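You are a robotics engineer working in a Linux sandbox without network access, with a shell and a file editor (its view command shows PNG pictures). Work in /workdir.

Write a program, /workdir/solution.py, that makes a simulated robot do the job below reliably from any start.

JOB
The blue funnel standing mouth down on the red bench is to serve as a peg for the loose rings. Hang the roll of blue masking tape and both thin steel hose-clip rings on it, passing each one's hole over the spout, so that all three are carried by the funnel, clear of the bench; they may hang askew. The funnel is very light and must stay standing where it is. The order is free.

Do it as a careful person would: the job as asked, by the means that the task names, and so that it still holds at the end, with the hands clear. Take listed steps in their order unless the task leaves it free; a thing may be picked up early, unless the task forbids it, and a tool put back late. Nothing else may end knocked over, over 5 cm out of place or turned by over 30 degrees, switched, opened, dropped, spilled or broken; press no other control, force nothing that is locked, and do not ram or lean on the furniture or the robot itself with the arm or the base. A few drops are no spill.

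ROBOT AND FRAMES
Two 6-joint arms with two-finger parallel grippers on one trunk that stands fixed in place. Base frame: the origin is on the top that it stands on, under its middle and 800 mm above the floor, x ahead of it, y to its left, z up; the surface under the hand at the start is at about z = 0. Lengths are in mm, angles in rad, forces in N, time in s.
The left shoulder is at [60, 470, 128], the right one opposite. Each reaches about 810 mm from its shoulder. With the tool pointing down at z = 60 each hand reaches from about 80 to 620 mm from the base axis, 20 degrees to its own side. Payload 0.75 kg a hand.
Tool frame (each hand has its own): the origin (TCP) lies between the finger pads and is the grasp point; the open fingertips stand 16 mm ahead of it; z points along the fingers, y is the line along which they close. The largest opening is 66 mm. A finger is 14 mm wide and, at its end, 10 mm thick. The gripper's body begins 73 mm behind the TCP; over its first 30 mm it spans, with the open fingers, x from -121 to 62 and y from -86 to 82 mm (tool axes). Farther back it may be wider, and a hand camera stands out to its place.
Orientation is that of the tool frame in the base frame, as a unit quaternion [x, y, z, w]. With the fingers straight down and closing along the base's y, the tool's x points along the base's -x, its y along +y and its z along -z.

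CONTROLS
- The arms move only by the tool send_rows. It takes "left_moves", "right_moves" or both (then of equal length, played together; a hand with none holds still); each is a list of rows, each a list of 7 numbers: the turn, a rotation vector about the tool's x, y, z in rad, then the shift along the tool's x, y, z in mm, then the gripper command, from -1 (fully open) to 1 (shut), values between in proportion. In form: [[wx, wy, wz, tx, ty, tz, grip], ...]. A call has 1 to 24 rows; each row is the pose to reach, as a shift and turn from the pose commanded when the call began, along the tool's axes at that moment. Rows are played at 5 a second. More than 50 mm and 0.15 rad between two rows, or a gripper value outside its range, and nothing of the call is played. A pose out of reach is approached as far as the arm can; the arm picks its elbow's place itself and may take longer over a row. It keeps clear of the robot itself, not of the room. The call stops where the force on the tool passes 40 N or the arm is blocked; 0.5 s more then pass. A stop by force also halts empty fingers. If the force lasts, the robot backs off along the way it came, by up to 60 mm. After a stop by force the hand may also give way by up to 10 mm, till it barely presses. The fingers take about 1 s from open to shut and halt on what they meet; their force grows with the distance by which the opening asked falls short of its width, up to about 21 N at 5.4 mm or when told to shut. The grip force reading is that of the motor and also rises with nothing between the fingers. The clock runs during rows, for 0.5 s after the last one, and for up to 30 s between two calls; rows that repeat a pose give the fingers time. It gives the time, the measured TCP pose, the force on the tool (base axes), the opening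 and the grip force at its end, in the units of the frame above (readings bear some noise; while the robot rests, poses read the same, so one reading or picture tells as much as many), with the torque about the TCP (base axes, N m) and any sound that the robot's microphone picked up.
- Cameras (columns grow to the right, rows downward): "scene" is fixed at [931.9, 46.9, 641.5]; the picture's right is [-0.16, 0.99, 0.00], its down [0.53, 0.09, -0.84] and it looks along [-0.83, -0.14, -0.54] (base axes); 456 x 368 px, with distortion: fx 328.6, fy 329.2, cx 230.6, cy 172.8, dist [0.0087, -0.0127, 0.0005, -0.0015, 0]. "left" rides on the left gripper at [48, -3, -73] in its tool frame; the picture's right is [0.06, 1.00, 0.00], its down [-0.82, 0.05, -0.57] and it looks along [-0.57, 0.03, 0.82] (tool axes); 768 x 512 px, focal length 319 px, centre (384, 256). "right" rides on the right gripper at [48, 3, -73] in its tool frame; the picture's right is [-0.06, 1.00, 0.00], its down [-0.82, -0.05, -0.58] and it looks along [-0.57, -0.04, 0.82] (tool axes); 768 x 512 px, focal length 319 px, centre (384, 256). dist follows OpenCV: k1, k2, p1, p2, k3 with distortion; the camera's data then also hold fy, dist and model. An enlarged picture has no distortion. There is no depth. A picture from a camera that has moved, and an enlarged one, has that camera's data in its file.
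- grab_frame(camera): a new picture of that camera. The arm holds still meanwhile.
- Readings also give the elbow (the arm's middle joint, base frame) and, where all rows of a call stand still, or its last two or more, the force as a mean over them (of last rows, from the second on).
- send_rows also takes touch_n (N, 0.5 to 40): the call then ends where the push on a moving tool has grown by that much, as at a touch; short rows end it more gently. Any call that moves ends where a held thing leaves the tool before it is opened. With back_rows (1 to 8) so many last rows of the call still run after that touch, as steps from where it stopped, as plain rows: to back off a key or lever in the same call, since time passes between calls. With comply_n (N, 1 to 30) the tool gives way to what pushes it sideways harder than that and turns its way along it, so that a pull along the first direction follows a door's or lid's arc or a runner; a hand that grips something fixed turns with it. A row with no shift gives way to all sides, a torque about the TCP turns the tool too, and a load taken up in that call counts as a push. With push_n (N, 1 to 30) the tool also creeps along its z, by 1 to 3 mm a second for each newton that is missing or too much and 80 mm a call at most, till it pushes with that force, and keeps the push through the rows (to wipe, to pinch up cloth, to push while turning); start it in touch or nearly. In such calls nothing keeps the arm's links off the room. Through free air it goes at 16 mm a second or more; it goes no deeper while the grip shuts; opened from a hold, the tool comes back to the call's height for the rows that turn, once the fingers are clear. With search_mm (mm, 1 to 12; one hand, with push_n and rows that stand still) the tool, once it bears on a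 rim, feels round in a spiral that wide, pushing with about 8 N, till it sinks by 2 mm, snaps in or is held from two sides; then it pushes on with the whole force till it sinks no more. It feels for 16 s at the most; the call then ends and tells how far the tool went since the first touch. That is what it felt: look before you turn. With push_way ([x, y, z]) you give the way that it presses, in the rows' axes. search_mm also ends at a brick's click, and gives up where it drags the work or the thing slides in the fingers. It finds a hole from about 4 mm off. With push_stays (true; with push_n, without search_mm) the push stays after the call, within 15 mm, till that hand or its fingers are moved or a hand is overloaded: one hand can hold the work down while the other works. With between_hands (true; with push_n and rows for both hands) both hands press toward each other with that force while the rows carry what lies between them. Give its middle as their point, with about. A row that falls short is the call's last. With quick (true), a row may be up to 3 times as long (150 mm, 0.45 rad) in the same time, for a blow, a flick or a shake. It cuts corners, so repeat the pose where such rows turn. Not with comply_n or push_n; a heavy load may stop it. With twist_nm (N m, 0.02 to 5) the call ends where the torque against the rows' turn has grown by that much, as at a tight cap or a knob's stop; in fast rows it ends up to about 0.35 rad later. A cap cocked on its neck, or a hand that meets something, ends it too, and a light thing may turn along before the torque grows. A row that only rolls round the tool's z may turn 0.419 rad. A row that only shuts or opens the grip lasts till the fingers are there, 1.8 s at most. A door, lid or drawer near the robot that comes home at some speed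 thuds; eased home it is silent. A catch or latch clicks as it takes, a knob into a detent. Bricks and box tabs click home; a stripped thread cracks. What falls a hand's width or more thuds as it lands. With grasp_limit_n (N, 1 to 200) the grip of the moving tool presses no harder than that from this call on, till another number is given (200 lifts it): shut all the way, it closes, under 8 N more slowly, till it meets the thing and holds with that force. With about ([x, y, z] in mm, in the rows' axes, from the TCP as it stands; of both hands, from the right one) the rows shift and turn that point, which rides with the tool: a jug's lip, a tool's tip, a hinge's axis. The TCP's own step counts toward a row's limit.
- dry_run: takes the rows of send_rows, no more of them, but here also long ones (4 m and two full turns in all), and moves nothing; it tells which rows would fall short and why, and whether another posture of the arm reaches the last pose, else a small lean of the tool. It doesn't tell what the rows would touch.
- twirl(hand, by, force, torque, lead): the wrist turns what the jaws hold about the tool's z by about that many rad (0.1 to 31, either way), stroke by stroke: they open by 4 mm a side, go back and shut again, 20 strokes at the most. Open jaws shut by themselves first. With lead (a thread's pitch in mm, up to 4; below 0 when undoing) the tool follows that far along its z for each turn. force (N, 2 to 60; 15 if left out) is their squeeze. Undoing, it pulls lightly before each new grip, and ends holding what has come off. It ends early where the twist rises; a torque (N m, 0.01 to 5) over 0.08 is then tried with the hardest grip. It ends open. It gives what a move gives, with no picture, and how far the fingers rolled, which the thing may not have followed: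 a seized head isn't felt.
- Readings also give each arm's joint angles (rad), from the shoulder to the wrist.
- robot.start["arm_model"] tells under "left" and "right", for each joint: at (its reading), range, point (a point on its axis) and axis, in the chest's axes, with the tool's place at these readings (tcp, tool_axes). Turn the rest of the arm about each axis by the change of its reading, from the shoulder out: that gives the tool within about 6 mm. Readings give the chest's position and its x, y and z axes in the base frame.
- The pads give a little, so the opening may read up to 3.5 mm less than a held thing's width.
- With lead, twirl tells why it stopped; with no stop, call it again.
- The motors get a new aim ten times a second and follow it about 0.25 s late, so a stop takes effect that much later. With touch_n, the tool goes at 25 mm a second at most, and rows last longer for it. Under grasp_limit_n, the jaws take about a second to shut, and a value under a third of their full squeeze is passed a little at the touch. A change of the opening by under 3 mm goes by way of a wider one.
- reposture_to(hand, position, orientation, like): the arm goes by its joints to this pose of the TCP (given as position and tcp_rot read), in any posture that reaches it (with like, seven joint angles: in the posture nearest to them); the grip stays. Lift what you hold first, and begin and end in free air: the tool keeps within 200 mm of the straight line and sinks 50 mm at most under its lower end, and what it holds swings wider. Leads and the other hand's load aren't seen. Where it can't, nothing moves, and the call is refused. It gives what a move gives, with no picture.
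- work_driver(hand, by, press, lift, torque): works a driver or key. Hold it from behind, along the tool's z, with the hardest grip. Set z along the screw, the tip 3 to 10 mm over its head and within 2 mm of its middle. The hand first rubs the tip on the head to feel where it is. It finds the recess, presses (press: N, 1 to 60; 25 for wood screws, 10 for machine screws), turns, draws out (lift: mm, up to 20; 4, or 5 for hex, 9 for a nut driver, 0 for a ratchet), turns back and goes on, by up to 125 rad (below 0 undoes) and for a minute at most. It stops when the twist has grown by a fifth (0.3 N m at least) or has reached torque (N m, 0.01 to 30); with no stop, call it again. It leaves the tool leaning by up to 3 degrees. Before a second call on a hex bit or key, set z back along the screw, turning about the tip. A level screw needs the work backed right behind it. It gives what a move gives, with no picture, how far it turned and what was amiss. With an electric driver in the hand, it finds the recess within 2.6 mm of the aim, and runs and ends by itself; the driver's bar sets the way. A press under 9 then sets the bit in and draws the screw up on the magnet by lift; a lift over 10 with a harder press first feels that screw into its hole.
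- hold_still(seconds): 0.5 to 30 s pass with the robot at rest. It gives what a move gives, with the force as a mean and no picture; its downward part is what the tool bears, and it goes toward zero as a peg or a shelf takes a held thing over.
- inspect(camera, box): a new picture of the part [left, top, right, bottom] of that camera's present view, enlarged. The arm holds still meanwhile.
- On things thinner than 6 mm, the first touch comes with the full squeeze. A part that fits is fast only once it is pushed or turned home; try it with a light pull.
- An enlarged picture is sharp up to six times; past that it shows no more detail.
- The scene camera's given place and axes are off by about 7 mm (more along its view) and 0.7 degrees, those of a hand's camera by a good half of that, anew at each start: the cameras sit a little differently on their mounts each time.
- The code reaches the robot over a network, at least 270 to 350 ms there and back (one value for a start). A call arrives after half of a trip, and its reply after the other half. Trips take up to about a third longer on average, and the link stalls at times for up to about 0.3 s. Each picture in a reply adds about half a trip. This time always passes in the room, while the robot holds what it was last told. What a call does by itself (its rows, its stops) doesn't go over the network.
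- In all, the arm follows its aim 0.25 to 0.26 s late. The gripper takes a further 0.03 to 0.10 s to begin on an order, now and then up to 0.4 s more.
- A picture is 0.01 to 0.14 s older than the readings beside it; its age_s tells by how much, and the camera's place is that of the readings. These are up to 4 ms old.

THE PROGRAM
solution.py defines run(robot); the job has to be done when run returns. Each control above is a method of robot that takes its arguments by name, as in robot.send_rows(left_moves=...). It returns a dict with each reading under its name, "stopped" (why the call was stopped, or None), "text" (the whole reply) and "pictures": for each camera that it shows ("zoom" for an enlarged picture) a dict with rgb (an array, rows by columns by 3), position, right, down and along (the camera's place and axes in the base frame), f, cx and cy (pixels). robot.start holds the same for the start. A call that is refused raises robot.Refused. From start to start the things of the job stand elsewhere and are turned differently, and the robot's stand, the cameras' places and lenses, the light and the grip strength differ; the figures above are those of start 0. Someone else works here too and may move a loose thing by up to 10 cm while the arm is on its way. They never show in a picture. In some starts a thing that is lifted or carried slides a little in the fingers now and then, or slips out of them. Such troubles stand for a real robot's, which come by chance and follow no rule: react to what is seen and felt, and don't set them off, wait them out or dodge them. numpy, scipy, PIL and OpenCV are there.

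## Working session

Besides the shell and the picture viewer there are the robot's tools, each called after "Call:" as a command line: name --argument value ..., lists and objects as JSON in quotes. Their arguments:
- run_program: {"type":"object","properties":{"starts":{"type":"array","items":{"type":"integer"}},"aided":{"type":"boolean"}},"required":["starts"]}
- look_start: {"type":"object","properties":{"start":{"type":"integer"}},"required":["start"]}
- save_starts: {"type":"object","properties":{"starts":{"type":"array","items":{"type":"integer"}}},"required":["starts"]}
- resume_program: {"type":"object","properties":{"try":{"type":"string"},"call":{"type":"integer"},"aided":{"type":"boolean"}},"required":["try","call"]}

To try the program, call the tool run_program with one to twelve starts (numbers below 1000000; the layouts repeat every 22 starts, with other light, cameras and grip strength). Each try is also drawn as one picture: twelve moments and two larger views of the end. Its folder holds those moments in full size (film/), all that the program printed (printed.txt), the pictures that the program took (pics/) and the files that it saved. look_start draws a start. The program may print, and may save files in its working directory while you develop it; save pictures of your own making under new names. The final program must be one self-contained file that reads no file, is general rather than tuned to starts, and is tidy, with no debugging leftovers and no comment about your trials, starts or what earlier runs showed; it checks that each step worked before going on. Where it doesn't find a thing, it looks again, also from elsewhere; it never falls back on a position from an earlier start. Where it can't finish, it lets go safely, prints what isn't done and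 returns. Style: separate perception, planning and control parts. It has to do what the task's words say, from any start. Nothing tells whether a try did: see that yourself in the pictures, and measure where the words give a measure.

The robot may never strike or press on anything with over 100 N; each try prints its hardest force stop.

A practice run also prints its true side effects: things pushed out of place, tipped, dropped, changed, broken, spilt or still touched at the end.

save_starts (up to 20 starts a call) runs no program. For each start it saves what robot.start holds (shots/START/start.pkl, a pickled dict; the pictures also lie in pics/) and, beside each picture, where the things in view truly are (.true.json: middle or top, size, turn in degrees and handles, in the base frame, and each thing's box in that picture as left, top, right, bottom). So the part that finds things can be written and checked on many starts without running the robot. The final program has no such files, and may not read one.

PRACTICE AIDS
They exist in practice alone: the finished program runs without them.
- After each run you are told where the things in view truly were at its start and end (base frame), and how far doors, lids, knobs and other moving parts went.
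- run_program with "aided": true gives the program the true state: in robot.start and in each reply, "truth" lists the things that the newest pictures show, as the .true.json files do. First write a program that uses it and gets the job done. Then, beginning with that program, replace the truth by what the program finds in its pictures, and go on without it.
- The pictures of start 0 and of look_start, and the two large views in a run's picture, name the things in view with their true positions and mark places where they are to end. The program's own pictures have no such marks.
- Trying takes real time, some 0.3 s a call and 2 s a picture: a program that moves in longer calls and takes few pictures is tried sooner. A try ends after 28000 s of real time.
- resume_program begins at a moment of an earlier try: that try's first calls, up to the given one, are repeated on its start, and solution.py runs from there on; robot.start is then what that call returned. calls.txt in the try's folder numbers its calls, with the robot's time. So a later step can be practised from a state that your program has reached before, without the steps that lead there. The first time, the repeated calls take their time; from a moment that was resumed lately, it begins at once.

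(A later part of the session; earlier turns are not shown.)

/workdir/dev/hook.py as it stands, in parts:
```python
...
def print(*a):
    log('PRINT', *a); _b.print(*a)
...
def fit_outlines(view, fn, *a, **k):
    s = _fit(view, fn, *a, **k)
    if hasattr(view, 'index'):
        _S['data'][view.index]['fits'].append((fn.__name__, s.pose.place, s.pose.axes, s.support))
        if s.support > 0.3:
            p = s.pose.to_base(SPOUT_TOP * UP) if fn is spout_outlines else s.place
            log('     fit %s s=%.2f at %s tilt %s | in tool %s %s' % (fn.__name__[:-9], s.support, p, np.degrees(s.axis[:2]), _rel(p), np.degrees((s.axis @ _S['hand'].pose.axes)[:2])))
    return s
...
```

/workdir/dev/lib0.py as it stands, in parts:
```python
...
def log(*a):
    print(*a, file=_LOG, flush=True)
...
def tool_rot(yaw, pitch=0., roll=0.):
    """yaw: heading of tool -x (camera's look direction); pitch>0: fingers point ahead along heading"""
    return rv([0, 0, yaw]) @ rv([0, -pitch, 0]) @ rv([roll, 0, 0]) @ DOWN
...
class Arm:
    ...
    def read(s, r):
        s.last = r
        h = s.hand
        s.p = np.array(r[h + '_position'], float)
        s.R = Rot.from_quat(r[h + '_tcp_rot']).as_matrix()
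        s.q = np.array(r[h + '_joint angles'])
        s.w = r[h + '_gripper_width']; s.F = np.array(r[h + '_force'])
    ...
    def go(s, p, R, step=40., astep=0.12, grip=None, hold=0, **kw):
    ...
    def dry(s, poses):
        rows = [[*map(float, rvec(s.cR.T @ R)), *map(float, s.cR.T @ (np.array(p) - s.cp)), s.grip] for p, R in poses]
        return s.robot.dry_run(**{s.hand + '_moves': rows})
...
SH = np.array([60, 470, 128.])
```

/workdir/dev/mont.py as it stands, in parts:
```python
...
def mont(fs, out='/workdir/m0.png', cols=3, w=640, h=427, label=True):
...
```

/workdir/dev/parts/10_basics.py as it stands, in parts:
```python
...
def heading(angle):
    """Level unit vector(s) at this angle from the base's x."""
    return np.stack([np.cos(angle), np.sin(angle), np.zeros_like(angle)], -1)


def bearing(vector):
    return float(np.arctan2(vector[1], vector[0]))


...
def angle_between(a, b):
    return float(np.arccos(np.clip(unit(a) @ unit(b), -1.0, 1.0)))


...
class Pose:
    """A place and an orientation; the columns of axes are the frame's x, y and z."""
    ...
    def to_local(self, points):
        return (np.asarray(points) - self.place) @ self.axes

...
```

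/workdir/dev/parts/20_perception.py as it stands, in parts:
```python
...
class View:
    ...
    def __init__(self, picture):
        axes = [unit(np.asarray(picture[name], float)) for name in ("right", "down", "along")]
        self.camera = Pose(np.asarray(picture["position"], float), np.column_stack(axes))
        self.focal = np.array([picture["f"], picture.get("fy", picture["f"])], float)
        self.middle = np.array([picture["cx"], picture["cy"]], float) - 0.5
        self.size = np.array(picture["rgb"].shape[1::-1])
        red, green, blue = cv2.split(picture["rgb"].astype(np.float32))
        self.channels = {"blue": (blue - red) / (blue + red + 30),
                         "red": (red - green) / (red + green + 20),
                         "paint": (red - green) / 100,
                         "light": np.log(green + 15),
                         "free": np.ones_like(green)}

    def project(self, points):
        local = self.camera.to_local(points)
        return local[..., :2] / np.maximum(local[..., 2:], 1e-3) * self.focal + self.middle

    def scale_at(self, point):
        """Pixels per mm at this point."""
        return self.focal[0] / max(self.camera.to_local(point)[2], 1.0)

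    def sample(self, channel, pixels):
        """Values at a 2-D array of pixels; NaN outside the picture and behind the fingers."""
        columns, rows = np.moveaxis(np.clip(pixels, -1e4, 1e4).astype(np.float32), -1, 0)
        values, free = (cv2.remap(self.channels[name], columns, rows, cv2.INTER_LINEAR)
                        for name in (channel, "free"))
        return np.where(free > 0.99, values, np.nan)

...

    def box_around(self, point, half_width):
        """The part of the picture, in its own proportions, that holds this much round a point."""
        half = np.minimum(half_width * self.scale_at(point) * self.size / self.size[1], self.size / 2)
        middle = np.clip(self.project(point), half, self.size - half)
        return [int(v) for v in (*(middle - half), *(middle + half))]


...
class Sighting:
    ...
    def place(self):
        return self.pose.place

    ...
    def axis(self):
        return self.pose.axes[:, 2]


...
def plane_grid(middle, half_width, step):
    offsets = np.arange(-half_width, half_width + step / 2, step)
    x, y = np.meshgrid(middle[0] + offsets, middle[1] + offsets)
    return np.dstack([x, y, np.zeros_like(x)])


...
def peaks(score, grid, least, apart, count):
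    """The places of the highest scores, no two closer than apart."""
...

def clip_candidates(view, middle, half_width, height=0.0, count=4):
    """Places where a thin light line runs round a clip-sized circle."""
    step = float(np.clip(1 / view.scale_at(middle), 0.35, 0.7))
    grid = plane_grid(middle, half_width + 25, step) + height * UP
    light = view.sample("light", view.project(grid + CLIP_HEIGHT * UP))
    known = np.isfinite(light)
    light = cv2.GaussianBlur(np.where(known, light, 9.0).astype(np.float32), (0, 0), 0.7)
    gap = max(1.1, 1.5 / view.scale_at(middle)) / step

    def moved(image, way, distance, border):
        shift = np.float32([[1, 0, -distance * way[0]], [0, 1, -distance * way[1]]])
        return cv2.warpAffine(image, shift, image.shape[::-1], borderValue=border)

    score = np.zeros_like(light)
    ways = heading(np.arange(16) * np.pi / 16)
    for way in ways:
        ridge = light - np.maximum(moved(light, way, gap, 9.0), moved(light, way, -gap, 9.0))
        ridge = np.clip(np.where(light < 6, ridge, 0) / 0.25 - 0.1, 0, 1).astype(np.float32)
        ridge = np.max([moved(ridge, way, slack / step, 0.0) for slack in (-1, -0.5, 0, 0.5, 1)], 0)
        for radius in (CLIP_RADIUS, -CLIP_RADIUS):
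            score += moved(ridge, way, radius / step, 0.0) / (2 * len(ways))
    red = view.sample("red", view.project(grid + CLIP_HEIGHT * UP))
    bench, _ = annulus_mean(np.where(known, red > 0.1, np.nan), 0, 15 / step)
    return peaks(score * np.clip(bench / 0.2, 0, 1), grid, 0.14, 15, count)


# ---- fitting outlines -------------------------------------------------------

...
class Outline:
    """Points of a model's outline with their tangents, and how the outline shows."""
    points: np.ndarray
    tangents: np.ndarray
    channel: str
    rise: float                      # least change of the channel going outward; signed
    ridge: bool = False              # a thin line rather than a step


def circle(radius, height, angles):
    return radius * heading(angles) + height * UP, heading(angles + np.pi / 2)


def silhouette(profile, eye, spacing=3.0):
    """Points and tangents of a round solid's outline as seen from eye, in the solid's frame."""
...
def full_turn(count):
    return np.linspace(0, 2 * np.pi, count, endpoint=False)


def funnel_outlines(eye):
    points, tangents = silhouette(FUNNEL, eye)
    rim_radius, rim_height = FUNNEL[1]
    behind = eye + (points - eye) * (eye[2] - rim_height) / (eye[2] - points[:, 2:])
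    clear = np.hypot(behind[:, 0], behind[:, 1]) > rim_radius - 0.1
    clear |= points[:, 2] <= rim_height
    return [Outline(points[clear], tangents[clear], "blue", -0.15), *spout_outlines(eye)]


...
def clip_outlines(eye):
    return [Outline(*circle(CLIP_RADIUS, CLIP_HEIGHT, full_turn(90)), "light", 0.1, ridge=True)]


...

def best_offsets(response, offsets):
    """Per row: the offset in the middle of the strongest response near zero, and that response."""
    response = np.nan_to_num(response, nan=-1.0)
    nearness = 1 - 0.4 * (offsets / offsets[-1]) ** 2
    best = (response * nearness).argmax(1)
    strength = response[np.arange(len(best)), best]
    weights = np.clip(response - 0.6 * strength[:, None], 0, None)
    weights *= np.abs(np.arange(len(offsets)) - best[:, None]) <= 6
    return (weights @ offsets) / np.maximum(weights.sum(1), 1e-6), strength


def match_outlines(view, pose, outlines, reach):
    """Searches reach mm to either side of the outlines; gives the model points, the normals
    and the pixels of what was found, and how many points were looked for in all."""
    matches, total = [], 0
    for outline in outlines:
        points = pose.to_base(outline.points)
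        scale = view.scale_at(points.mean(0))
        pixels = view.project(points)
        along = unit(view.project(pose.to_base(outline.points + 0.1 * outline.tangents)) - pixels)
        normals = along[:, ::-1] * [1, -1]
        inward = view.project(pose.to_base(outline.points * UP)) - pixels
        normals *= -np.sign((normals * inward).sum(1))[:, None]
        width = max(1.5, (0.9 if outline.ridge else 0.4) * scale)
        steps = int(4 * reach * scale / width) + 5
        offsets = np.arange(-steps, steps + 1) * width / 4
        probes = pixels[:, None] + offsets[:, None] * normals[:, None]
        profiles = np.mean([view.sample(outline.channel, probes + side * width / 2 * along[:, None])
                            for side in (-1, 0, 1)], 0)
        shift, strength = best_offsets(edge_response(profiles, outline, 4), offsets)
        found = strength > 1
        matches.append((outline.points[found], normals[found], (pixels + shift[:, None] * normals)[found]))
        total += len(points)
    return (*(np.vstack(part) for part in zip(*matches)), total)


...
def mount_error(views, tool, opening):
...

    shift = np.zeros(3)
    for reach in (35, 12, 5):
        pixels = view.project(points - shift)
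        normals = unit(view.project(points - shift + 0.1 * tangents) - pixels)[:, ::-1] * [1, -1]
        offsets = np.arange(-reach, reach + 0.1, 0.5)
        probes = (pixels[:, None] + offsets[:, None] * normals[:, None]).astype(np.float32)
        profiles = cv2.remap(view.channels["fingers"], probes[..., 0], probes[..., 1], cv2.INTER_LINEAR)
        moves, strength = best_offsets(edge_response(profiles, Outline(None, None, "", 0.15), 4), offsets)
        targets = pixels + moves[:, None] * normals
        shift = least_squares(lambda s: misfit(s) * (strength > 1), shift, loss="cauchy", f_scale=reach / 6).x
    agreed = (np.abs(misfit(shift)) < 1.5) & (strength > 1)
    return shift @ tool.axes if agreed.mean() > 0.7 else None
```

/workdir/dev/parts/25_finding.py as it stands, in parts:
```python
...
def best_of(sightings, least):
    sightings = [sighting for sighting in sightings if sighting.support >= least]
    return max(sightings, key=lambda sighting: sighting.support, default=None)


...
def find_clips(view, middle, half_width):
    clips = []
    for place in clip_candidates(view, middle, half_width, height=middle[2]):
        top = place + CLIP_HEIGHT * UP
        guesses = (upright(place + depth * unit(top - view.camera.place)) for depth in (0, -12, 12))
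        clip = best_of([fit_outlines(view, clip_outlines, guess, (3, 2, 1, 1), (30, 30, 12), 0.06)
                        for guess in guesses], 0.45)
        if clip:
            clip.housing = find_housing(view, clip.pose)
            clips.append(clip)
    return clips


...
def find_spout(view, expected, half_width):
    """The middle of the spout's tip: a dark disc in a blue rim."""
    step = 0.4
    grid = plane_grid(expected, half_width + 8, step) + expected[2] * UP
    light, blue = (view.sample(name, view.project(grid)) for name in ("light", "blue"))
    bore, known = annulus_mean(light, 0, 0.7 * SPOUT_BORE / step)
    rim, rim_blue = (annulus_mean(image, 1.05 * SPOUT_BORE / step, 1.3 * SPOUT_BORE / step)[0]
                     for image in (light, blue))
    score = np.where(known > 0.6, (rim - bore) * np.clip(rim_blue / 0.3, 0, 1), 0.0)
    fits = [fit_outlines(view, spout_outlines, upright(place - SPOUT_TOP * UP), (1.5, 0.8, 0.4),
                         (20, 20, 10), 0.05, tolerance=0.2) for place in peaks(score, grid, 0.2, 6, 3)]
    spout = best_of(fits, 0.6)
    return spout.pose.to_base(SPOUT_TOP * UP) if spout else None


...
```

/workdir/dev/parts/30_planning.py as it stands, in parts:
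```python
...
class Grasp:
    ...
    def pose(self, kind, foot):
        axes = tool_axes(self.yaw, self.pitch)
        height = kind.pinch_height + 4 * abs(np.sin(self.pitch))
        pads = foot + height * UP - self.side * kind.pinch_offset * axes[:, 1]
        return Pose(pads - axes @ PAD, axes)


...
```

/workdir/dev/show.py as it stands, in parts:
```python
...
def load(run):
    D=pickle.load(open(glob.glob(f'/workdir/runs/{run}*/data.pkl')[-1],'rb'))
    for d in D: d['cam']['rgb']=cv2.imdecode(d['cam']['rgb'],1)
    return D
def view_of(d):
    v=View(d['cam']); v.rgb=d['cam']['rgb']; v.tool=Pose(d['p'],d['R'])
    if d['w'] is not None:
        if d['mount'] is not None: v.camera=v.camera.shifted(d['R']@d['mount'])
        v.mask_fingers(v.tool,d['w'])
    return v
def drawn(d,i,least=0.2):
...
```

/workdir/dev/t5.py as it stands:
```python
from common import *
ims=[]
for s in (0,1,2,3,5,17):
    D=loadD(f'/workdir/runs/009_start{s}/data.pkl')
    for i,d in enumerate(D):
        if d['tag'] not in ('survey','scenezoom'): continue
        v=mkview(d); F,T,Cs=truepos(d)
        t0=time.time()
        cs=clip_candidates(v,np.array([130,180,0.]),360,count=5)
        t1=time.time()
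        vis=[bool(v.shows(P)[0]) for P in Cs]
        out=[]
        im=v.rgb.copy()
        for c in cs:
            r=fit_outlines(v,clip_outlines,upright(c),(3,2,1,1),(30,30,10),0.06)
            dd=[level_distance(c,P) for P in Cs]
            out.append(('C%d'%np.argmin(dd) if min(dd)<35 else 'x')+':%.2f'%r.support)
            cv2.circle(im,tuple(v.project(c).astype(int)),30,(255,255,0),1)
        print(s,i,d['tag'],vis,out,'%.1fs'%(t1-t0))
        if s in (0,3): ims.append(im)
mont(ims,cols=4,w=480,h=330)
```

```bash
cd /workdir/dev; grep "out of reach" ../runs/010_start0/log.txt | cut -c1-400 | head -3; cat > t7.py <<'E'
from show import *
D=load('010_start0')
ims=[]
for i,d in enumerate(D):
    fs=[f for f in d['fits'] if f[0]=='clip_outlines']
    if not fs or i<6: continue
    n,p,R,s=max(fs,key=lambda f:f[3]); v=view_of(d)
    rgb=v.rgb.astype(np.float32)
    v.channels['pale']=np.log((rgb.min(2)+15)/(rgb.max(2)+15))
    v.channels['min']=np.log(rgb.min(2)+15)
    v.channels['mix']=v.channels['min']+v.channels['pale']
    out=[]
    for ch,rise in (('light',0.1),('min',0.1),('pale',0.1),('pale',0.06),('mix',0.15)):
        fn=lambda eye:[Outline(*circle(CLIP_RADIUS, CLIP_HEIGHT, full_turn(90)), ch, rise, ridge=True)]
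        r=fit_outlines(v,fn,Pose(p,R),(3,2,1,1),8,0.1)
        out.append('%.2f %s'%(r.support,v.tool.to_local(r.place).round(1)))
    print(i,*out)
    if i in (15,16,21,27,40,46):
        ims+= [np.dstack([np.clip((v.channels['pale']+1.3)*190,0,255).astype(np.uint8)]*3)]
for i in (32,54):
    rgb=D[i]['cam']['rgb'].astype(np.float32)
    ims+= [np.dstack([np.clip((np.log((rgb.min(2)+15)/(rgb.max(2)+15))+1.3)*190,0,255).astype(np.uint8)]*3)]
mont(ims,cols=4,w=450,h=300)
E
python3 t7.py
```

```text
    TEXT ['time: 144.0', "left hand out of reach, approached as far as the arm can: row 1 (row 1: the arm can't take that pose from this posture; short by 0.0 mm and 0.087 rad)", "left joints allow a turn about the tool's z of: [2.793, -3.142]", 'stops so far: 1, the hardest at 48 N']
    TEXT ['time: 171.7', "left hand out of reach, approached as far as the arm can: row 3 (row 3: the arm would meet the robot's body; short by 4.0 mm and 0.0 rad)", "left joints allow a turn about the tool's z of: [2.269, -2.269]", 'stops so far: 1, the hardest at 48 N']
    TEXT ['time: 172.8', "left hand out of reach, approached as far as the arm can: row 1 (row 1: the arm would meet the robot's body; short by 6.0 mm and 0.017 rad)", "left joints allow a turn about the tool's z of: [2.269, -2.269]", 'stops so far: 1, the hardest at 48 N']
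12 0.90 [ 12.3 -12.9 141.2] 0.90 [ 12.3 -12.9 141.3] 0.90 [ 12.4 -12.8 140.6] 0.93 [ 12.4 -12.8 140.7] 0.89 [ 12.3 -12.9 141.1]
13 0.89 [ 10.4  -7.5 125.6] 0.89 [ 10.4  -7.5 125.6] 0.94 [ 10.4  -7.6 125.6] 0.97 [ 10.4  -7.6 125.6] 0.89 [ 10.5  -7.5 125.4]
14 0.87 [ 5.5 -3.  54.6] 0.87 [ 5.5 -3.  54.6] 0.93 [ 5.4 -3.1 54.5] 0.93 [ 5.4 -3.1 54.5] 0.88 [ 5.5 -3.1 54.5]
15 0.83 [ 5.5 -0.8 18.5] 0.83 [ 5.5 -0.8 18.5] 0.92 [ 5.5 -0.9 18.4] 0.94 [ 5.5 -0.9 18.4] 0.87 [ 5.6 -0.9 18.4]
16 0.56 [ 6.7 -0.4 17.7] 0.57 [ 6.8 -0.4 17.7] 0.54 [ 6.4 -0.3 18.2] 0.57 [ 6.3 -0.3 18.3] 0.53 [ 6.7 -0.3 17.8]
18 0.40 [ 6.6 -0.3 17.8] 0.41 [ 6.6 -0.3 17.8] 0.37 [ 6.4 -0.3 17.9] 0.47 [ 6.4 -0.3 17.9] 0.44 [ 6.5 -0.3 17.9]
21 0.48 [ 7.1 -0.3 17.3] 0.48 [ 7.  -0.3 17.4] 0.57 [ 6.4 -0.2 18.1] 0.58 [ 6.4 -0.2 18.2] 0.54 [ 6.8 -0.3 17.7]
24 0.48 [ 6.9 -0.3 17.5] 0.49 [ 6.8 -0.3 17.5] 0.57 [ 6.2 -0.2 18.4] 0.58 [ 6.2 -0.2 18.4] 0.54 [ 6.7 -0.3 17.7]
27 0.32 [ 7.1 -0.4 17.2] 0.28 [ 6.9 -0.4 17.5] 0.36 [ 6.2 -0.2 18.3] 0.36 [ 6.2 -0.2 18.4] 0.37 [ 6.5 -0.2 17.9]
34 0.94 [  2.5 -13.2 134.1] 0.93 [  2.5 -13.2 134.1] 0.89 [  2.6 -13.4 134.6] 0.89 [  2.6 -13.4 134.6] 0.96 [  2.5 -13.4 134.3]
35 0.92 [ -0.6   4.3 126.6] 0.92 [ -0.6   4.4 126.6] 0.88 [ -0.    4.5 126. ] 0.89 [ -0.    4.5 126. ] 0.96 [ -0.1   4.8 126.3]
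36 0.74 [ 4.6  1.5 57.9] 0.73 [ 4.7  1.6 57.9] 0.89 [ 5.   1.6 57.6] 0.90 [ 5.   1.6 57.6] 0.98 [ 4.8  1.6 57.7]
37 0.86 [ 4.8  1.4 23.3] 0.86 [ 4.8  1.4 23.3] 0.88 [ 5.1  1.4 23. ] 0.88 [ 5.1  1.4 23. ] 0.90 [ 5.   1.4 23.1]
38 0.48 [ 5.1  0.2 22.9] 0.49 [ 5.1  0.2 22.9] 0.68 [ 5.   0.2 23. ] 0.68 [ 5.   0.2 23. ] 0.68 [ 5.   0.2 23. ]
40 0.24 [ 5.5  0.  22.6] 0.26 [ 5.5 -0.1 22.7] 0.67 [ 5.   0.2 23.1] 0.69 [ 5.   0.2 23.1] 0.48 [ 5.3  0.2 22.8]
43 0.24 [ 4.1 -0.5 24.2] 0.42 [ 4.3 -0.4 24.3] 0.67 [ 5.4  0.2 23.4] 0.68 [ 5.4  0.2 23.4] 0.57 [ 5.4  0.2 23.5]
46 0.37 [ 5.  -0.  23.9] 0.49 [ 5.5  0.3 23.4] 0.67 [ 5.4  0.4 23.4] 0.68 [ 5.4  0.4 23.4] 0.60 [ 5.3  0.3 23.5]
49 0.31 [ 5.6  0.3 23.3] 0.53 [ 5.8  0.3 23.1] 0.70 [ 5.5  0.4 23.2] 0.72 [ 5.5  0.4 23.2] 0.69 [ 5.6  0.4 23.2]
```

View /workdir/m0.png

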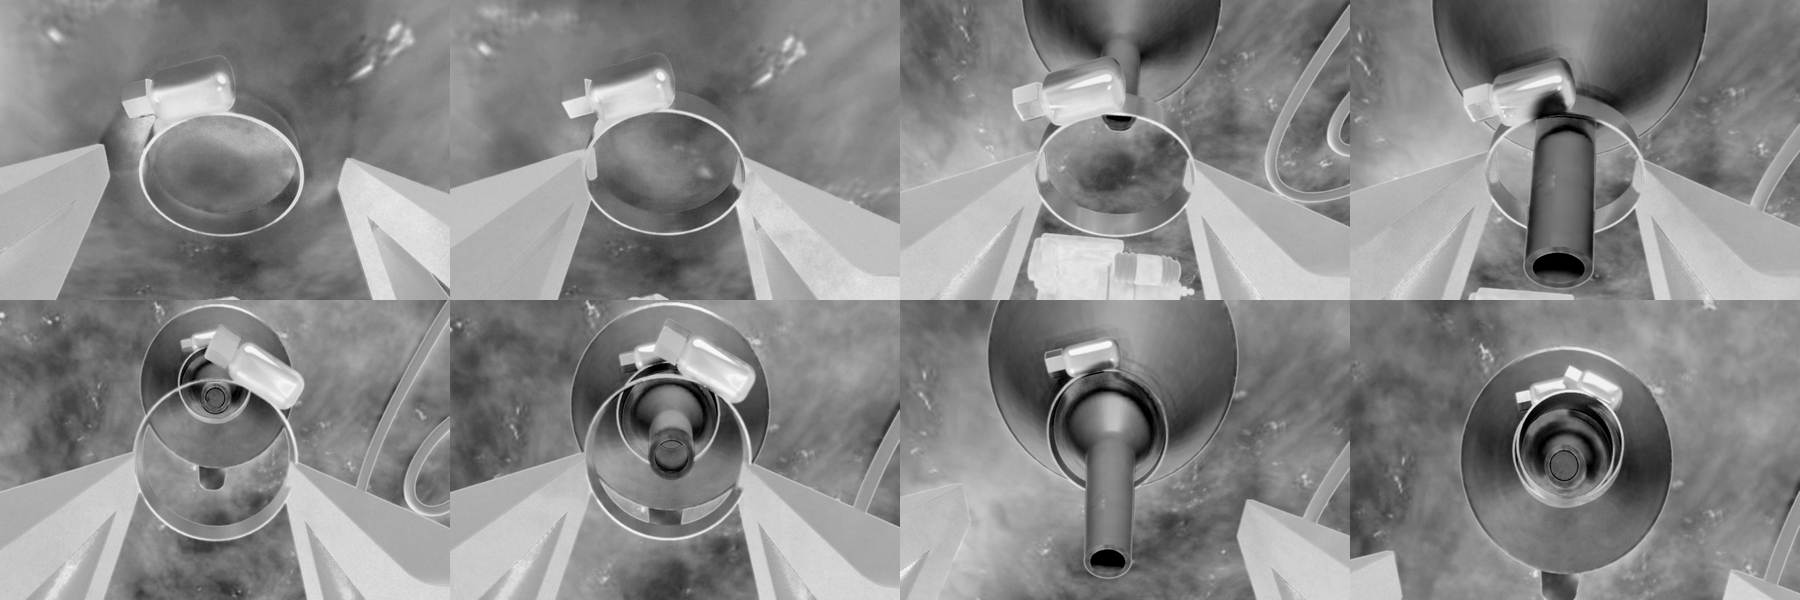

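```bash
cd /workdir/dev; awk '/look 33/,/look 38/' ../runs/010_start0/log.txt | grep -v TEXT | uniq | cut -c1-130
python3 - <<'E'
import re
p='/workdir/dev/parts/20_perception.py'; s=open(p).read()
s=s.replace('''        red, green, blue = cv2.split(picture["rgb"].astype(np.float32))
''','''        rgb = picture["rgb"].astype(np.float32)
        red, green, blue = cv2.split(rgb)
''').replace('''                         "light": np.log(green + 15),
''','''                         "light": np.log(green + 15),
                         "pale": np.log((rgb.min(2) + 15) / (rgb.max(2) + 15)),
''').replace('full_turn(90)), "light", 0.1, ridge=True)','full_turn(90)), "pale", 0.06, ridge=True)')
open(p,'w').write(s)
E
sed -e 's/^        t0=time.time()/        v.channels["light"]=v.channels["pale"]/' -e "s/,'%.1fs'%(t1-t0)//" -e 's/count=5/count=4/' t5.py > t5b.py; python3 t5b.py
```

```text
  #78 look 33 
  #79 look 34 zoom
     fit clip s=0.94 at [ 43.3 286.4  -6.1] tilt [-1.3  2.3] | in tool [  2.5 -13.3 134.2] [12.  -1.9]
     fit clip s=0.94 at [ 43.3 286.4  -6.1] tilt [-1.3  2.2] | in tool [  2.5 -13.3 134.2] [12.  -1.8]
     fit clip s=0.93 at [ 43.3 286.4  -6.1] tilt [-1.3  2.3] | in tool [  2.5 -13.3 134.2] [12.  -1.9]
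> choose_grasp left hose clip 
< choose_grasp Grasp(yaw=np.float64(-2.711509275225211), pitch=-0.2, side=0.0) cpu 0.4
  #81 rows l n=3 d=[0. 0. 0.] t=162.4 p=[ 24.3 260.5 124.2] w=65.5 F=[1. 0. 5.] 
  #82 rows l n=4 d=[  4.1 -26.    4.6] t=164.2 p=[ 14.8 284.2 117.8] w=65.5 F=[ -5. -10.   4.] 
  #83 look 35 zoom
     fit clip s=0.92 at [ 42.7 288.7  -6.2] tilt [-0.4  0.9] | in tool [ -0.6   4.1 126.5] [12.3  0.6]
     fit clip s=0.92 at [ 42.7 288.7  -6.2] tilt [-0.4  0.9] | in tool [ -0.6   4.1 126.5] [12.3  0.7]
     fit clip s=0.92 at [ 42.7 288.7  -6.2] tilt [-0.5  1. ] | in tool [ -0.6   4.1 126.5] [12.3  0.5]
  #84 rows l n=7 d=[-0.6  2.7 67.9] t=167.7 p=[ 28.5 284.7  54. ] w=65.5 F=[-3. -1.  9.] 
  #85 rows l n=2 d=[ 1.4 -0.8  3.3] t=169.2 p=[ 29.9 286.2  50.4] w=65.5 F=[-1. -1.  4.] 
  #86 look 36 zoom
     fit clip s=0.73 at [ 46.1 290.5  -5.8] tilt [-1.7  2.2] | in tool [ 4.6  1.5 58. ] [10.7 -1.6]
     fit clip s=0.73 at [ 46.1 290.6  -5.8] tilt [-1.7  2.1] | in tool [ 4.6  1.5 58. ] [10.6 -1.5]
     fit clip s=0.73 at [ 46.1 290.5  -5.8] tilt [-1.6  2.2] | in tool [ 4.6  1.5 58. ] [10.7 -1.6]
  #87 rows l n=4 d=[ 3.  -0.8 39.4] t=171.7 p=[ 37.  289.5  16.6] w=65.5 F=[-3. -2.  8.] 
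  #88 rows l n=2 d=[2.5 0.  5.2] t=172.8 p=[ 37.2 289.8  16.2] w=65.5 F=[-2. -0.  7.] 
  #89 rows l n=2 d=[2.3 0.3 4.7] t=173.9 p=[ 37.3 290.1  16. ] w=65.5 F=[-2. -1.  6.] 
  #90 look 37 zoom
     fit clip s=0.86 at [ 47.7 292.2  -5.8] tilt [-1.6  2.4] | in tool [ 4.8  1.4 23.3] [11.6 -0.8]
  #91 rows l n=3 d=[0. 0. 0.] t=176.3 p=[ 38.1 289.6  15.9] w=39.9 F=[ 0. -1.  6.] 
      truth hose clip [211. 119.  65.] t20 [ 66. 297.   6.] t0
  #92 rows l n=6 d=[  6.2   1.1 -29.3] t=178.4 p=[ 40.3 295.5  39.3] w=39.8 F=[  2.   0. -11.] 
      truth hose clip [211. 119.  65.] t20 [ 69. 303.  30.] t1
  #93 look 38 zoom
0 2 scenezoom [True, False] ['C0:0.81']
0 3 scenezoom [False, False] []
0 4 scenezoom [False, True] ['C1:0.83']
0 5 survey [False, True] ['C1:0.80']
0 6 survey [False, True] ['C1:0.83']
0 7 survey [False, True] ['C1:0.88']
0 8 survey [True, False] ['C1:0.24']
0 9 survey [True, False] ['C0:0.87']
1 2 scenezoom [False, False] []
1 3 scenezoom [True, False] ['C0:0.86']
1 4 scenezoom [True, True] ['C0:0.84']
1 5 survey [False, True] ['C1:0.59']
1 6 survey [True, True] ['C0:0.87', 'C1:0.59']
1 7 survey [True, True] ['C1:0.59', 'C0:0.69']
1 8 survey [True, False] ['C0:0.56']
1 9 survey [False, False] []
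2 2 scenezoom [True, False] ['C0:0.83']
2 3 scenezoom [True, True] ['C1:0.84']
2 4 scenezoom [False, False] []
2 5 survey [False, True] []
2 6 survey [False, False] []
2 7 survey [False, True] ['C1:0.84']
2 8 survey [True, True] ['C1:0.87']
2 9 survey [True, False] ['C0:0.87']
3 2 scenezoom [False, False] []
3 3 scenezoom [True, False] ['C0:0.81']
3 4 scenezoom [True, True] ['C1:0.58']
3 5 survey [False, True] ['C1:0.69']
3 6 survey [True, True] ['C1:0.70', 'C0:0.84']
3 7 survey [True, True] ['C0:0.86', 'C1:0.68']
3 8 survey [True, False] ['C0:0.83']
3 9 survey [False, False] []
5 2 scenezoom [True, False] ['C0:0.86']
5 3 scenezoom [False, True] ['C1:0.84']
5 4 scenezoom [False, True] ['C1:0.50']
5 5 survey [False, True] ['C1:0.92']
5 6 survey [False, False] ['x:0.37']
5 7 survey [False, True] ['C1:0.83']
5 8 survey [True, True] ['C1:0.78']
5 9 survey [True, False] ['C0:0.92']
17 2 scenezoom [True, False] []
17 3 scenezoom [True, True] ['C1:0.76', 'C0:0.86']
17 4 scenezoom [False, True] ['C1:0.79']
17 5 survey [True, True] ['C1:0.54']
17 6 survey [False, True] ['C1:0.88', 'C0:0.41', 'x:0.30']
17 7 survey [True, True] ['C1:0.81', 'C0:0.74']
17 8 survey [True, False] ['C0:0.80']
17 9 survey [False, False] []
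```

```bash
cd /workdir/dev; cat > e6.py <<'E'
import re
def run(robot):
    L = Arm(robot, 'left')
    a=-1.3
    L.go(SH*[1,1,0]+[300*np.cos(a),300*np.sin(a),200], tool_rot(a))
    zs=[120,60,24,20,16,12,8,4,0,-6]
    first=True
    for y in (-100,60,150,250,300,420):
        line=[]
        for x in (-80,-40,0,40,60,80,100,120,160,240):
            a=np.arctan2(y-470,x-60); r=np.hypot(y-470,x-60)
            if r<160: line.append('  .'); continue
            pitch=0.4 if r>520 else 0.
            t=L.dry([(np.array([x,y,z],float),tool_rot(a,pitch)) for z in zs])['text']
            m=re.search(r'fall short: row (\d+)',t)
            if m and first: log(t); first=False
            line.append('%3d'%zs[int(m.group(1))-1] if m else ' ok')
        log(y,*line)
    for pitch in (0,-0.2,-0.4):
        line=[]
        for yaw in np.arange(-2.1,2.2,0.35):
            a=np.arctan2(290-470,37-60)
            t=L.dry([(np.array([37,290,z],float),tool_rot(a+yaw,pitch)) for z in zs])['text']
            m=re.search(r'fall short: row (\d+)',t)
            line.append('%3d'%zs[int(m.group(1))-1] if m else ' ok')
        log('pitch',pitch,*line)
E
cat lib0.py e6.py > ../solution.py
```

```text
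(no output)
```

Call:
run_program --starts '[0]' --aided true

```text
start 0: the program ran to its end; ended at 33 s after 91 calls; force stops 0; side effects: none; picture: runs/013_start0/film.png
truly, at the start (base frame, mm): masking tape middle [270.0, 250.0, 13.0], turned -90.0 degrees; funnel middle [221.0, 102.0, 63.0], turned -78.0 degrees; hose clip middle [139.0, -53.0, 6.0], turned -114.0 degrees; hose clip middle [66.0, 296.0, 6.0], turned 86.0 degrees; C-clamp screw middle [278.0, -477.0, 13.0], turned to 0.0 degrees (shut 0.0, open 16920.0); tin of brake grease middle [515.0, -430.0, 15.0], turned -80.0 degrees; pink shop rag middle [404.0, -605.0, 14.0]; caliper guide pin middle [435.0, -329.0, 7.0], turned -99.0 degrees; measuring jug middle [605.0, -525.0, 73.0], turned -20.0 degrees; C-clamp foot middle [274.0, -371.0, 13.0], slid to 0.0 (shut 0.0, open 118.0); blue C-clamp middle [307.0, -318.0, 13.0], turned -88.0 degrees; lid middle [650.0, -385.0, 216.0], turned -82.0 degrees; black worn brake pad middle [195.0, -480.0, 5.0], turned -97.0 degrees; spray button middle [441.0, 523.0, 214.0], slid to -0.0 (shut 0.0, open 3.0); brake fluid bottle middle [650.0, -385.0, 112.0], turned -82.0 degrees; old dirty brake caliper right sleeve middle [285.0, 379.0, 35.0], slid to 0.0 (shut 0.0, open 58.0)
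truly, at the end (base frame, mm): masking tape middle [270.0, 250.0, 13.0], turned -90.0 degrees; funnel middle [221.0, 102.0, 63.0], turned -78.0 degrees; hose clip middle [139.0, -53.0, 6.0], turned -114.0 degrees; hose clip middle [66.0, 296.0, 6.0], turned 86.0 degrees; C-clamp screw middle [278.0, -477.0, 13.0], turned to 0.0 degrees (shut 0.0, open 16920.0); tin of brake grease middle [515.0, -430.0, 15.0], turned -80.0 degrees; pink shop rag middle [404.0, -605.0, 14.0]; caliper guide pin middle [435.0, -329.0, 7.0], turned -99.0 degrees; measuring jug middle [605.0, -525.0, 73.0], turned -20.0 degrees; C-clamp foot middle [274.0, -371.0, 13.0], slid to 0.0 (shut 0.0, open 118.0); blue C-clamp middle [307.0, -318.0, 13.0], turned -88.0 degrees; lid middle [650.0, -385.0, 216.0], turned -82.0 degrees; black worn brake pad middle [195.0, -480.0, 5.0], turned -97.0 degrees; old dirty brake caliper right sleeve middle [285.0, 379.0, 35.0], slid to 0.0 (shut 0.0, open 58.0); brake fluid bottle middle [650.0, -385.0, 112.0], turned -82.0 degrees; old dirty brake caliper piston middle [263.0, 429.0, 37.0], slid to 8.4 (shut 0.0, open 16.0)
truly, parts that move: C-clamp screw turns from 0 (shut) to 16920 (open) degrees: 0 at the start, 0 to 0 on the way, 0 at the end; C-clamp foot slides from 0 (shut) to 118 (open) mm: 0 at the start, 0 to 0 on the way, 0 at the end; spray button slides from 0 (shut) to 3 (open) mm: -0 at the start, -0 to -0 on the way, -0 at the end; old dirty brake caliper right sleeve slides from 0 (shut) to 58 (open) mm: 0 at the start, 0 to 0 on the way, 0 at the end; old dirty brake caliper piston slides from 0 (shut) to 16 (open) mm: 8.4 at the start, 8.4 to 8.4 on the way, 8.4 at the end
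```

```bash
cd /workdir; cut -c1-600 runs/013_start0/log.txt
```

```text
go t=2.9 cmd [140.25 180.93 200.  ] err [-0.75  0.67  4.9 ] rot [-0.58 -0.57  0.74] F [ 1.7 -0.8  7.1] w 66.0 q [ 1.31 -0.2   0.    1.87 -0.01  1.46  0.02] None []
left hand would fall short: row 1, 2, 3, 4, 5, 6, 7, 8, 9, 10 (row 1: the arm would meet the robot's body; short by 175.0 mm and 0.314 rad; no clear posture reaches the last pose from here; it does with the tool turned by [-0.052, -0.227, 0.105] rad about the base axes)
-100 120 120 120 120  ok  ok  ok  ok  ok  ok
60 120 120 120  24  24  24  -6  ok  ok  ok
150  ok  ok  ok  ok  ok  ok  ok  ok  ok  ok
250  ok  ok  ok  ok  ok  ok  ok  ok  ok  ok
300  ok  ok  ok   0  ok  ok  ok  ok  ok  ok
420   .   .   .   .   .   .   .   .   .  ok
pitch 0  12  12  12  12  ok  ok  ok  ok  ok  12  16  16  12
pitch -0.2  24  20  12  ok  ok  ok  ok  ok  ok  ok  12  16  16
pitch -0.4  24  24   8  ok  ok  ok  ok  ok  ok  ok  ok  20  24
```

```bash
cd /workdir/dev; python3 - <<'E'
p='/workdir/dev/parts/20_perception.py'; s=open(p).read()
a=s.index('def clip_candidates'); b=s.index('# ---- fitting outlines')
s=s[:a]+'''def moved(image, shift):
    """The image as sampled this many cells (x, y) away from each cell."""
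    return np.roll(image, -np.round(shift[1::-1]).astype(int), (0, 1))


def clip_candidates(view, middle, half_width):
    """Places at the height of middle where a thin light or pale line runs round a clip-sized circle."""
    step = float(np.clip(1 / view.scale_at(middle), 0.35, 0.7))
    grid = plane_grid(middle, half_width + 25, step) + middle[2] * UP
    pixels = view.project(grid + CLIP_HEIGHT * UP)
    images = [cv2.GaussianBlur(view.sample(name, pixels), (0, 0), 0.7) for name in ("light", "pale")]
    gap = max(1.1, 1.5 / view.scale_at(middle)) / step
    score = np.zeros_like(images[0])
    ways = heading(np.arange(16) * np.pi / 16)
    for way in ways:
        ridge = np.fmax(*(image - np.maximum(moved(image, gap * way), moved(image, -gap * way))
                          for image in images))
        ridge = np.minimum(np.fmax(ridge / 0.25 - 0.1, 0), 1)
        ridge = cv2.dilate(ridge, np.ones((int(1.5 / step) // 2 * 2 + 1,) * 2, np.uint8))
        score += moved(ridge, CLIP_RADIUS / step * way) + moved(ridge, -CLIP_RADIUS / step * way)
    return peaks(score / (2 * len(ways)), grid, 0.17, 15, 5)


'''+s[b:]
s=s.replace('''    channel: str
    rise: float                      # least change of the channel going outward; signed
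''','''    rises: dict                      # per channel, the least change going outward; signed
''')
a=s.index('def funnel_outlines'); b=s.index('def best_offsets')
s=s[:a]+'''def funnel_silhouette(eye):
    """The part of the funnel's outline that does not have the funnel itself behind it."""
    points, tangents = silhouette(FUNNEL, eye, spacing=1.5)
    rim_radius, rim_height = FUNNEL[1]
    behind = eye + (points - eye) * (eye[2] - rim_height) / (eye[2] - points[:, 2:])
    clear = (np.hypot(behind[:, 0], behind[:, 1]) > rim_radius - 0.1) | (points[:, 2] <= rim_height)
    return points[clear], tangents[clear]


def bore_outline(eye):
    """The edge of the spout's bore; seen aslant, its far side is lit and has no clear edge."""
    angles = full_turn(40)
    if angle_between(eye - SPOUT_TOP * UP, UP) > 0.5:
        angles = angles[np.cos(angles - bearing(eye)) > -0.35]
    return Outline(*circle(SPOUT_BORE, SPOUT_TOP, angles), {"light": 0.15})


def funnel_outlines(eye):
    points, tangents = funnel_silhouette(eye)
    return [Outline(points[::2], tangents[::2], {"blue": -0.15}), bore_outline(eye)]


def spout_outlines(eye):
    points, tangents = funnel_silhouette(eye)
    upper = points[:, 2] > SPOUT_TOP - 15
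    return [bore_outline(eye), Outline(points[upper], tangents[upper], {"blue": -0.15})]


def tape_outlines(eye):
    return [Outline(*silhouette(((TAPE_OUTER, 0.0), (TAPE_OUTER, TAPE_HEIGHT)), eye), {"blue": -0.15}),
            Outline(*circle(TAPE_CORE, TAPE_HEIGHT, full_turn(90)), {"blue": 0.06})]


def clip_outlines(eye):
    return [Outline(*circle(CLIP_RADIUS, CLIP_HEIGHT, full_turn(90)), {"pale": 0.06, "light": 0.15}, ridge=True)]


def edge_response(profiles, rise, ridge=False, gap=4):
    """How much each position along each profile looks like an edge or a line; 1 is just enough."""
    before, after = (np.pad(part, pad, constant_values=np.nan) for part, pad in
                     ((profiles[:, :-gap], ((0, 0), (gap, 0))), (profiles[:, gap:], ((0, 0), (0, gap)))))
    return (profiles - np.maximum(before, after) if ridge else after - before) / rise


'''+s[b:]
s=s.replace('''        profiles = np.mean([view.sample(outline.channel, probes + side * width / 2 * along[:, None])
                            for side in (-1, 0, 1)], 0)
        shift, strength = best_offsets(edge_response(profiles, outline, 4), offsets)
''','''        lanes = [probes + side * width / 2 * along[:, None] for side in (-1, 0, 1)]
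        responses = [edge_response(np.mean([view.sample(name, lane) for lane in lanes], 0), rise, outline.ridge)
                     for name, rise in outline.rises.items()]
        shift, strength = best_offsets(np.max(responses, 0), offsets)
''').replace('''    for outline in outlines:
        points = pose''','''    for outline in (outline for outline in outlines if len(outline.points)):
        points = pose''').replace('edge_response(profiles, Outline(None, None, "", 0.15), 4)','edge_response(profiles, 0.15)')
s=s.replace('''    def box_around(''','''    def bench_point(self):
        """Where the part of the picture that no finger covers meets the bench."""
        ray = self.camera.axes @ [0.0, -0.3, 1.0]
        return self.camera.place - ray * self.camera.place[2] / min(ray[2], -0.3)

    def box_around(''')
open(p,'w').write(s)

p='/workdir/dev/parts/25_finding.py'; s=open(p).read()
s=s.replace('clip_candidates(view, middle, half_width, height=middle[2])','clip_candidates(view, middle, half_width)')
s=s.replace('''(20, 20, 10), 0.05, tolerance=0.2)''','''(20, 20, 10), 0.004, tolerance=0.2)''').replace('best_of(fits, 0.6)','best_of(fits, 0.55)')
open(p,'w').write(s)
E
cat > t8.py <<'E'
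from show import *
D=load('010_start0')
ims=[]
tip=np.array([213,98,121.])
for i in (19,22,25,28,32,41,44,47,50,54):
    d=D[i]; v=view_of(d); d['fits']=[]
    _f=fit_outlines
    import common
    res=[]
    def ff(view,fn,*a,**k):
        s=_f(view,fn,*a,**k); res.append(s); d['fits'].append((fn.__name__,s.pose.place,s.pose.axes,s.support)); return s
    find_spout.__globals__['fit_outlines']=ff
    t=find_spout(v,tip,30)
    find_spout.__globals__['fit_outlines']=_f
    print(i,t,[(round(s.support,2),np.degrees(s.axis[:2])) for s in res],'obl %.0f'%np.degrees(angle_between(v.camera.place-tip,UP)), None if t is None else v.tool.to_local(t))
    ims.append(drawn(d,i))
mont(ims,cols=4,w=450,h=300)
E
python3 t8.py; awk '/look 38/,/look 54/' ../runs/010_start0/log.txt | grep -v "TEXT\|spout" | uniq | cut -c1-130
```

```text
19 [211.89  97.35 116.26] [(0.75, array([ 0.01, -0.07])), (0.12, array([-0.,  0.])), (0.12, array([-0.,  0.]))] obl 20 [28.46  0.7  82.32]
22 None [(0.24, array([0.01, 0.02])), (0.1, array([-0.  ,  0.01])), (0.11, array([ 0., -0.]))] obl 30 None
25 [212.23 103.94 124.68] [(0.84, array([0.09, 0.23])), (0.35, array([-0.01, -0.01])), (0.14, array([0., 0.]))] obl 40 [9.78 2.59 6.86]
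28 [212.41 106.16 124.78] [(0.88, array([0.06, 0.27])), (0.2, array([-0.01, -0.  ])), (0.26, array([-0.02, -0.01]))] obl 57 [  6.91  -0.44 -27.16]
32 [209.3  102.76 126.81] [(1.0, array([0.06, 0.25])), (0.2, array([ 0.02, -0.01])), (0.26, array([ 0.06, -0.04]))] obl 47 [-9.9   1.01 13.97]
41 [207.87  98.18 118.48] [(0.97, array([-0.  , -0.01])), (0.5, array([0.  , 0.01])), (0.35, array([ 0., -0.]))] obl 5 [ 3.94 -1.48 85.09]
44 [207.84 100.07 117.85] [(1.0, array([ 0.  , -0.03])), (0.35, array([-0., -0.])), (0.42, array([-0., -0.]))] obl 12 [ 2.13 -1.25 46.46]
47 [207.73 100.69 115.13] [(0.7, array([ 0.01, -0.05])), (0.35, array([0., 0.])), (0.4, array([ 0., -0.]))] obl 17 [ 5.39  1.09 23.29]
50 [207.95 101.9  115.64] [(0.65, array([ 0.02, -0.05])), (0.38, array([0.  , 0.01])), (0.23, array([-0.,  0.]))] obl 23 [10.05  0.11 -0.75]
54 [207.88  98.91 118.83] [(1.0, array([0., 0.])), (0.35, array([-0.  ,  0.01])), (0.33, array([-0.,  0.]))] obl 3 [10.28 -1.85 79.7 ]
  #93 look 38 zoom
     fit clip s=0.48 at [ 50.7 298.6  18. ] tilt [-2.4  0.9] | in tool [ 5.1  0.2 22.9] [11.4 -0.3]
< pick  cpu 3.7
> hang left hose clip 
  #94 rows l n=24 d=[  93.7  262.  -136.9] t=185.1 p=[202.1  86.2 202. ] w=39.8 F=[-6. 18. -8.] 
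      truth hose clip [211. 119.  65.] t20 [210. 108. 193.] t1
  #95 rows l n=4 d=[-8.1 11.1 -0.2] t=186.8 p=[214.3  79.1 201.2] w=39.8 F=[-7. 19. -8.] 
      truth hose clip [211. 119.  65.] t20 [221. 101. 192.] t1
  #96 look 39 
  #97 look 40 zoom
      truth hose clip [211. 119.  65.] t20 [222. 101. 192.] t1
  #98 look 41 zoom
  #99 rows l n=7 d=[ 3.1 -1.7 38.6] t=190.8 p=[213.5  86.8 154.7] w=39.5 F=[  7. -17.   4.] 
      truth hose clip [211. 119.  65.] t20 [221. 110. 146.] t1
  #100 rows l n=3 d=[ 4.4 -2.8 -8.4] t=192.3 p=[211.4  88.9 162.9] w=39.5 F=[  7. -17.   2.] 
      truth hose clip [211. 119.  65.] t20 [219. 112. 154.] t0
  #101 look 42 
  #102 look 43 zoom
      truth hose clip [211. 119.  65.] t20 [218. 112. 154.] t0
  #103 look 44 zoom
  #104 rows l n=6 d=[-3.6 -1.6 26.5] t=196.2 p=[208.5  90.1 138.6] w=39.5 F=[  6. -16.   3.] 
      truth hose clip [211. 119.  65.] t20 [216. 113. 129.] t1
  #105 rows l n=2 d=[-0.2  1.3  2.3] t=197.5 p=[207.7  90.2 136.7] w=39.5 F=[  5. -16.   4.] 
      truth hose clip [211. 119.  65.] t20 [215. 113. 127.] t1
  #106 rows l n=2 d=[-0.1  2.   0.4] t=198.7 p=[208.6  91.  136.6] w=39.5 F=[-1. -1. -4.] 
      truth hose clip [211. 119.  65.] t20 [216. 114. 127.] t1
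  #107 look 45 
  #108 look 46 zoom
     fit clip s=0.37 at [206.7 100.2 114.3] tilt [2.3 4.1] | in tool [ 5.  -0.  23.9] [14.5  3.3]
  #109 look 47 zoom
  #110 rows l n=5 d=[-3.9  0.8 23. ] t=202.4 p=[210.   90.4 125.3] w=39.5 F=[ 0. -4.  7.] 
      truth hose clip [211. 119.  65.] t20 [217. 113. 116.] t1
  #111 rows l n=3 d=[-0.8 -0.2 11.8] t=203.9 p=[209.7  92.4 113.7] w=39.5 F=[ 1. -4.  6.] 
      truth hose clip [211. 119.  65.] t20 [217. 115. 104.] t1
      truth hose clip [211. 119.  65.] t20 [217. 115. 104.] t0
  #112 look 48 
  #113 look 49 zoom
  #114 look 50 zoom
  #115 rows l n=5 d=[-4.  -0.2 21.7] t=207.7 p=[210.1  94.1  90.1] w=39.5 F=[ 1. -5.  5.] 
      truth hose clip [211. 119.  65.] t20 [217. 116.  81.] t1
      truth hose clip [211. 119.  65.] t20 [217. 117.  81.] t1
  #116 look 51 
  #117 rows l n=3 d=[0. 0. 0.] t=209.9 p=[210.   94.5  89.6] w=49.6 F=[ 1. -1.  4.] 
      truth hose clip [211. 119.  65.] t21 [217. 122.  74.] t20
  #118 look 52 
  #119 rows l n=12 d=[   0.   -0. -110.] t=213.6 p=[216.   73.8 194.8] w=49.6 F=[-7. 19. -8.] 
  #120 rows l n=3 d=[0. 0. 0.] t=215.2 p=[216.1  73.  195. ] w=66.0 F=[1. 0. 2.] 
  #121 look 53 
  #122 look 54 zoom
```

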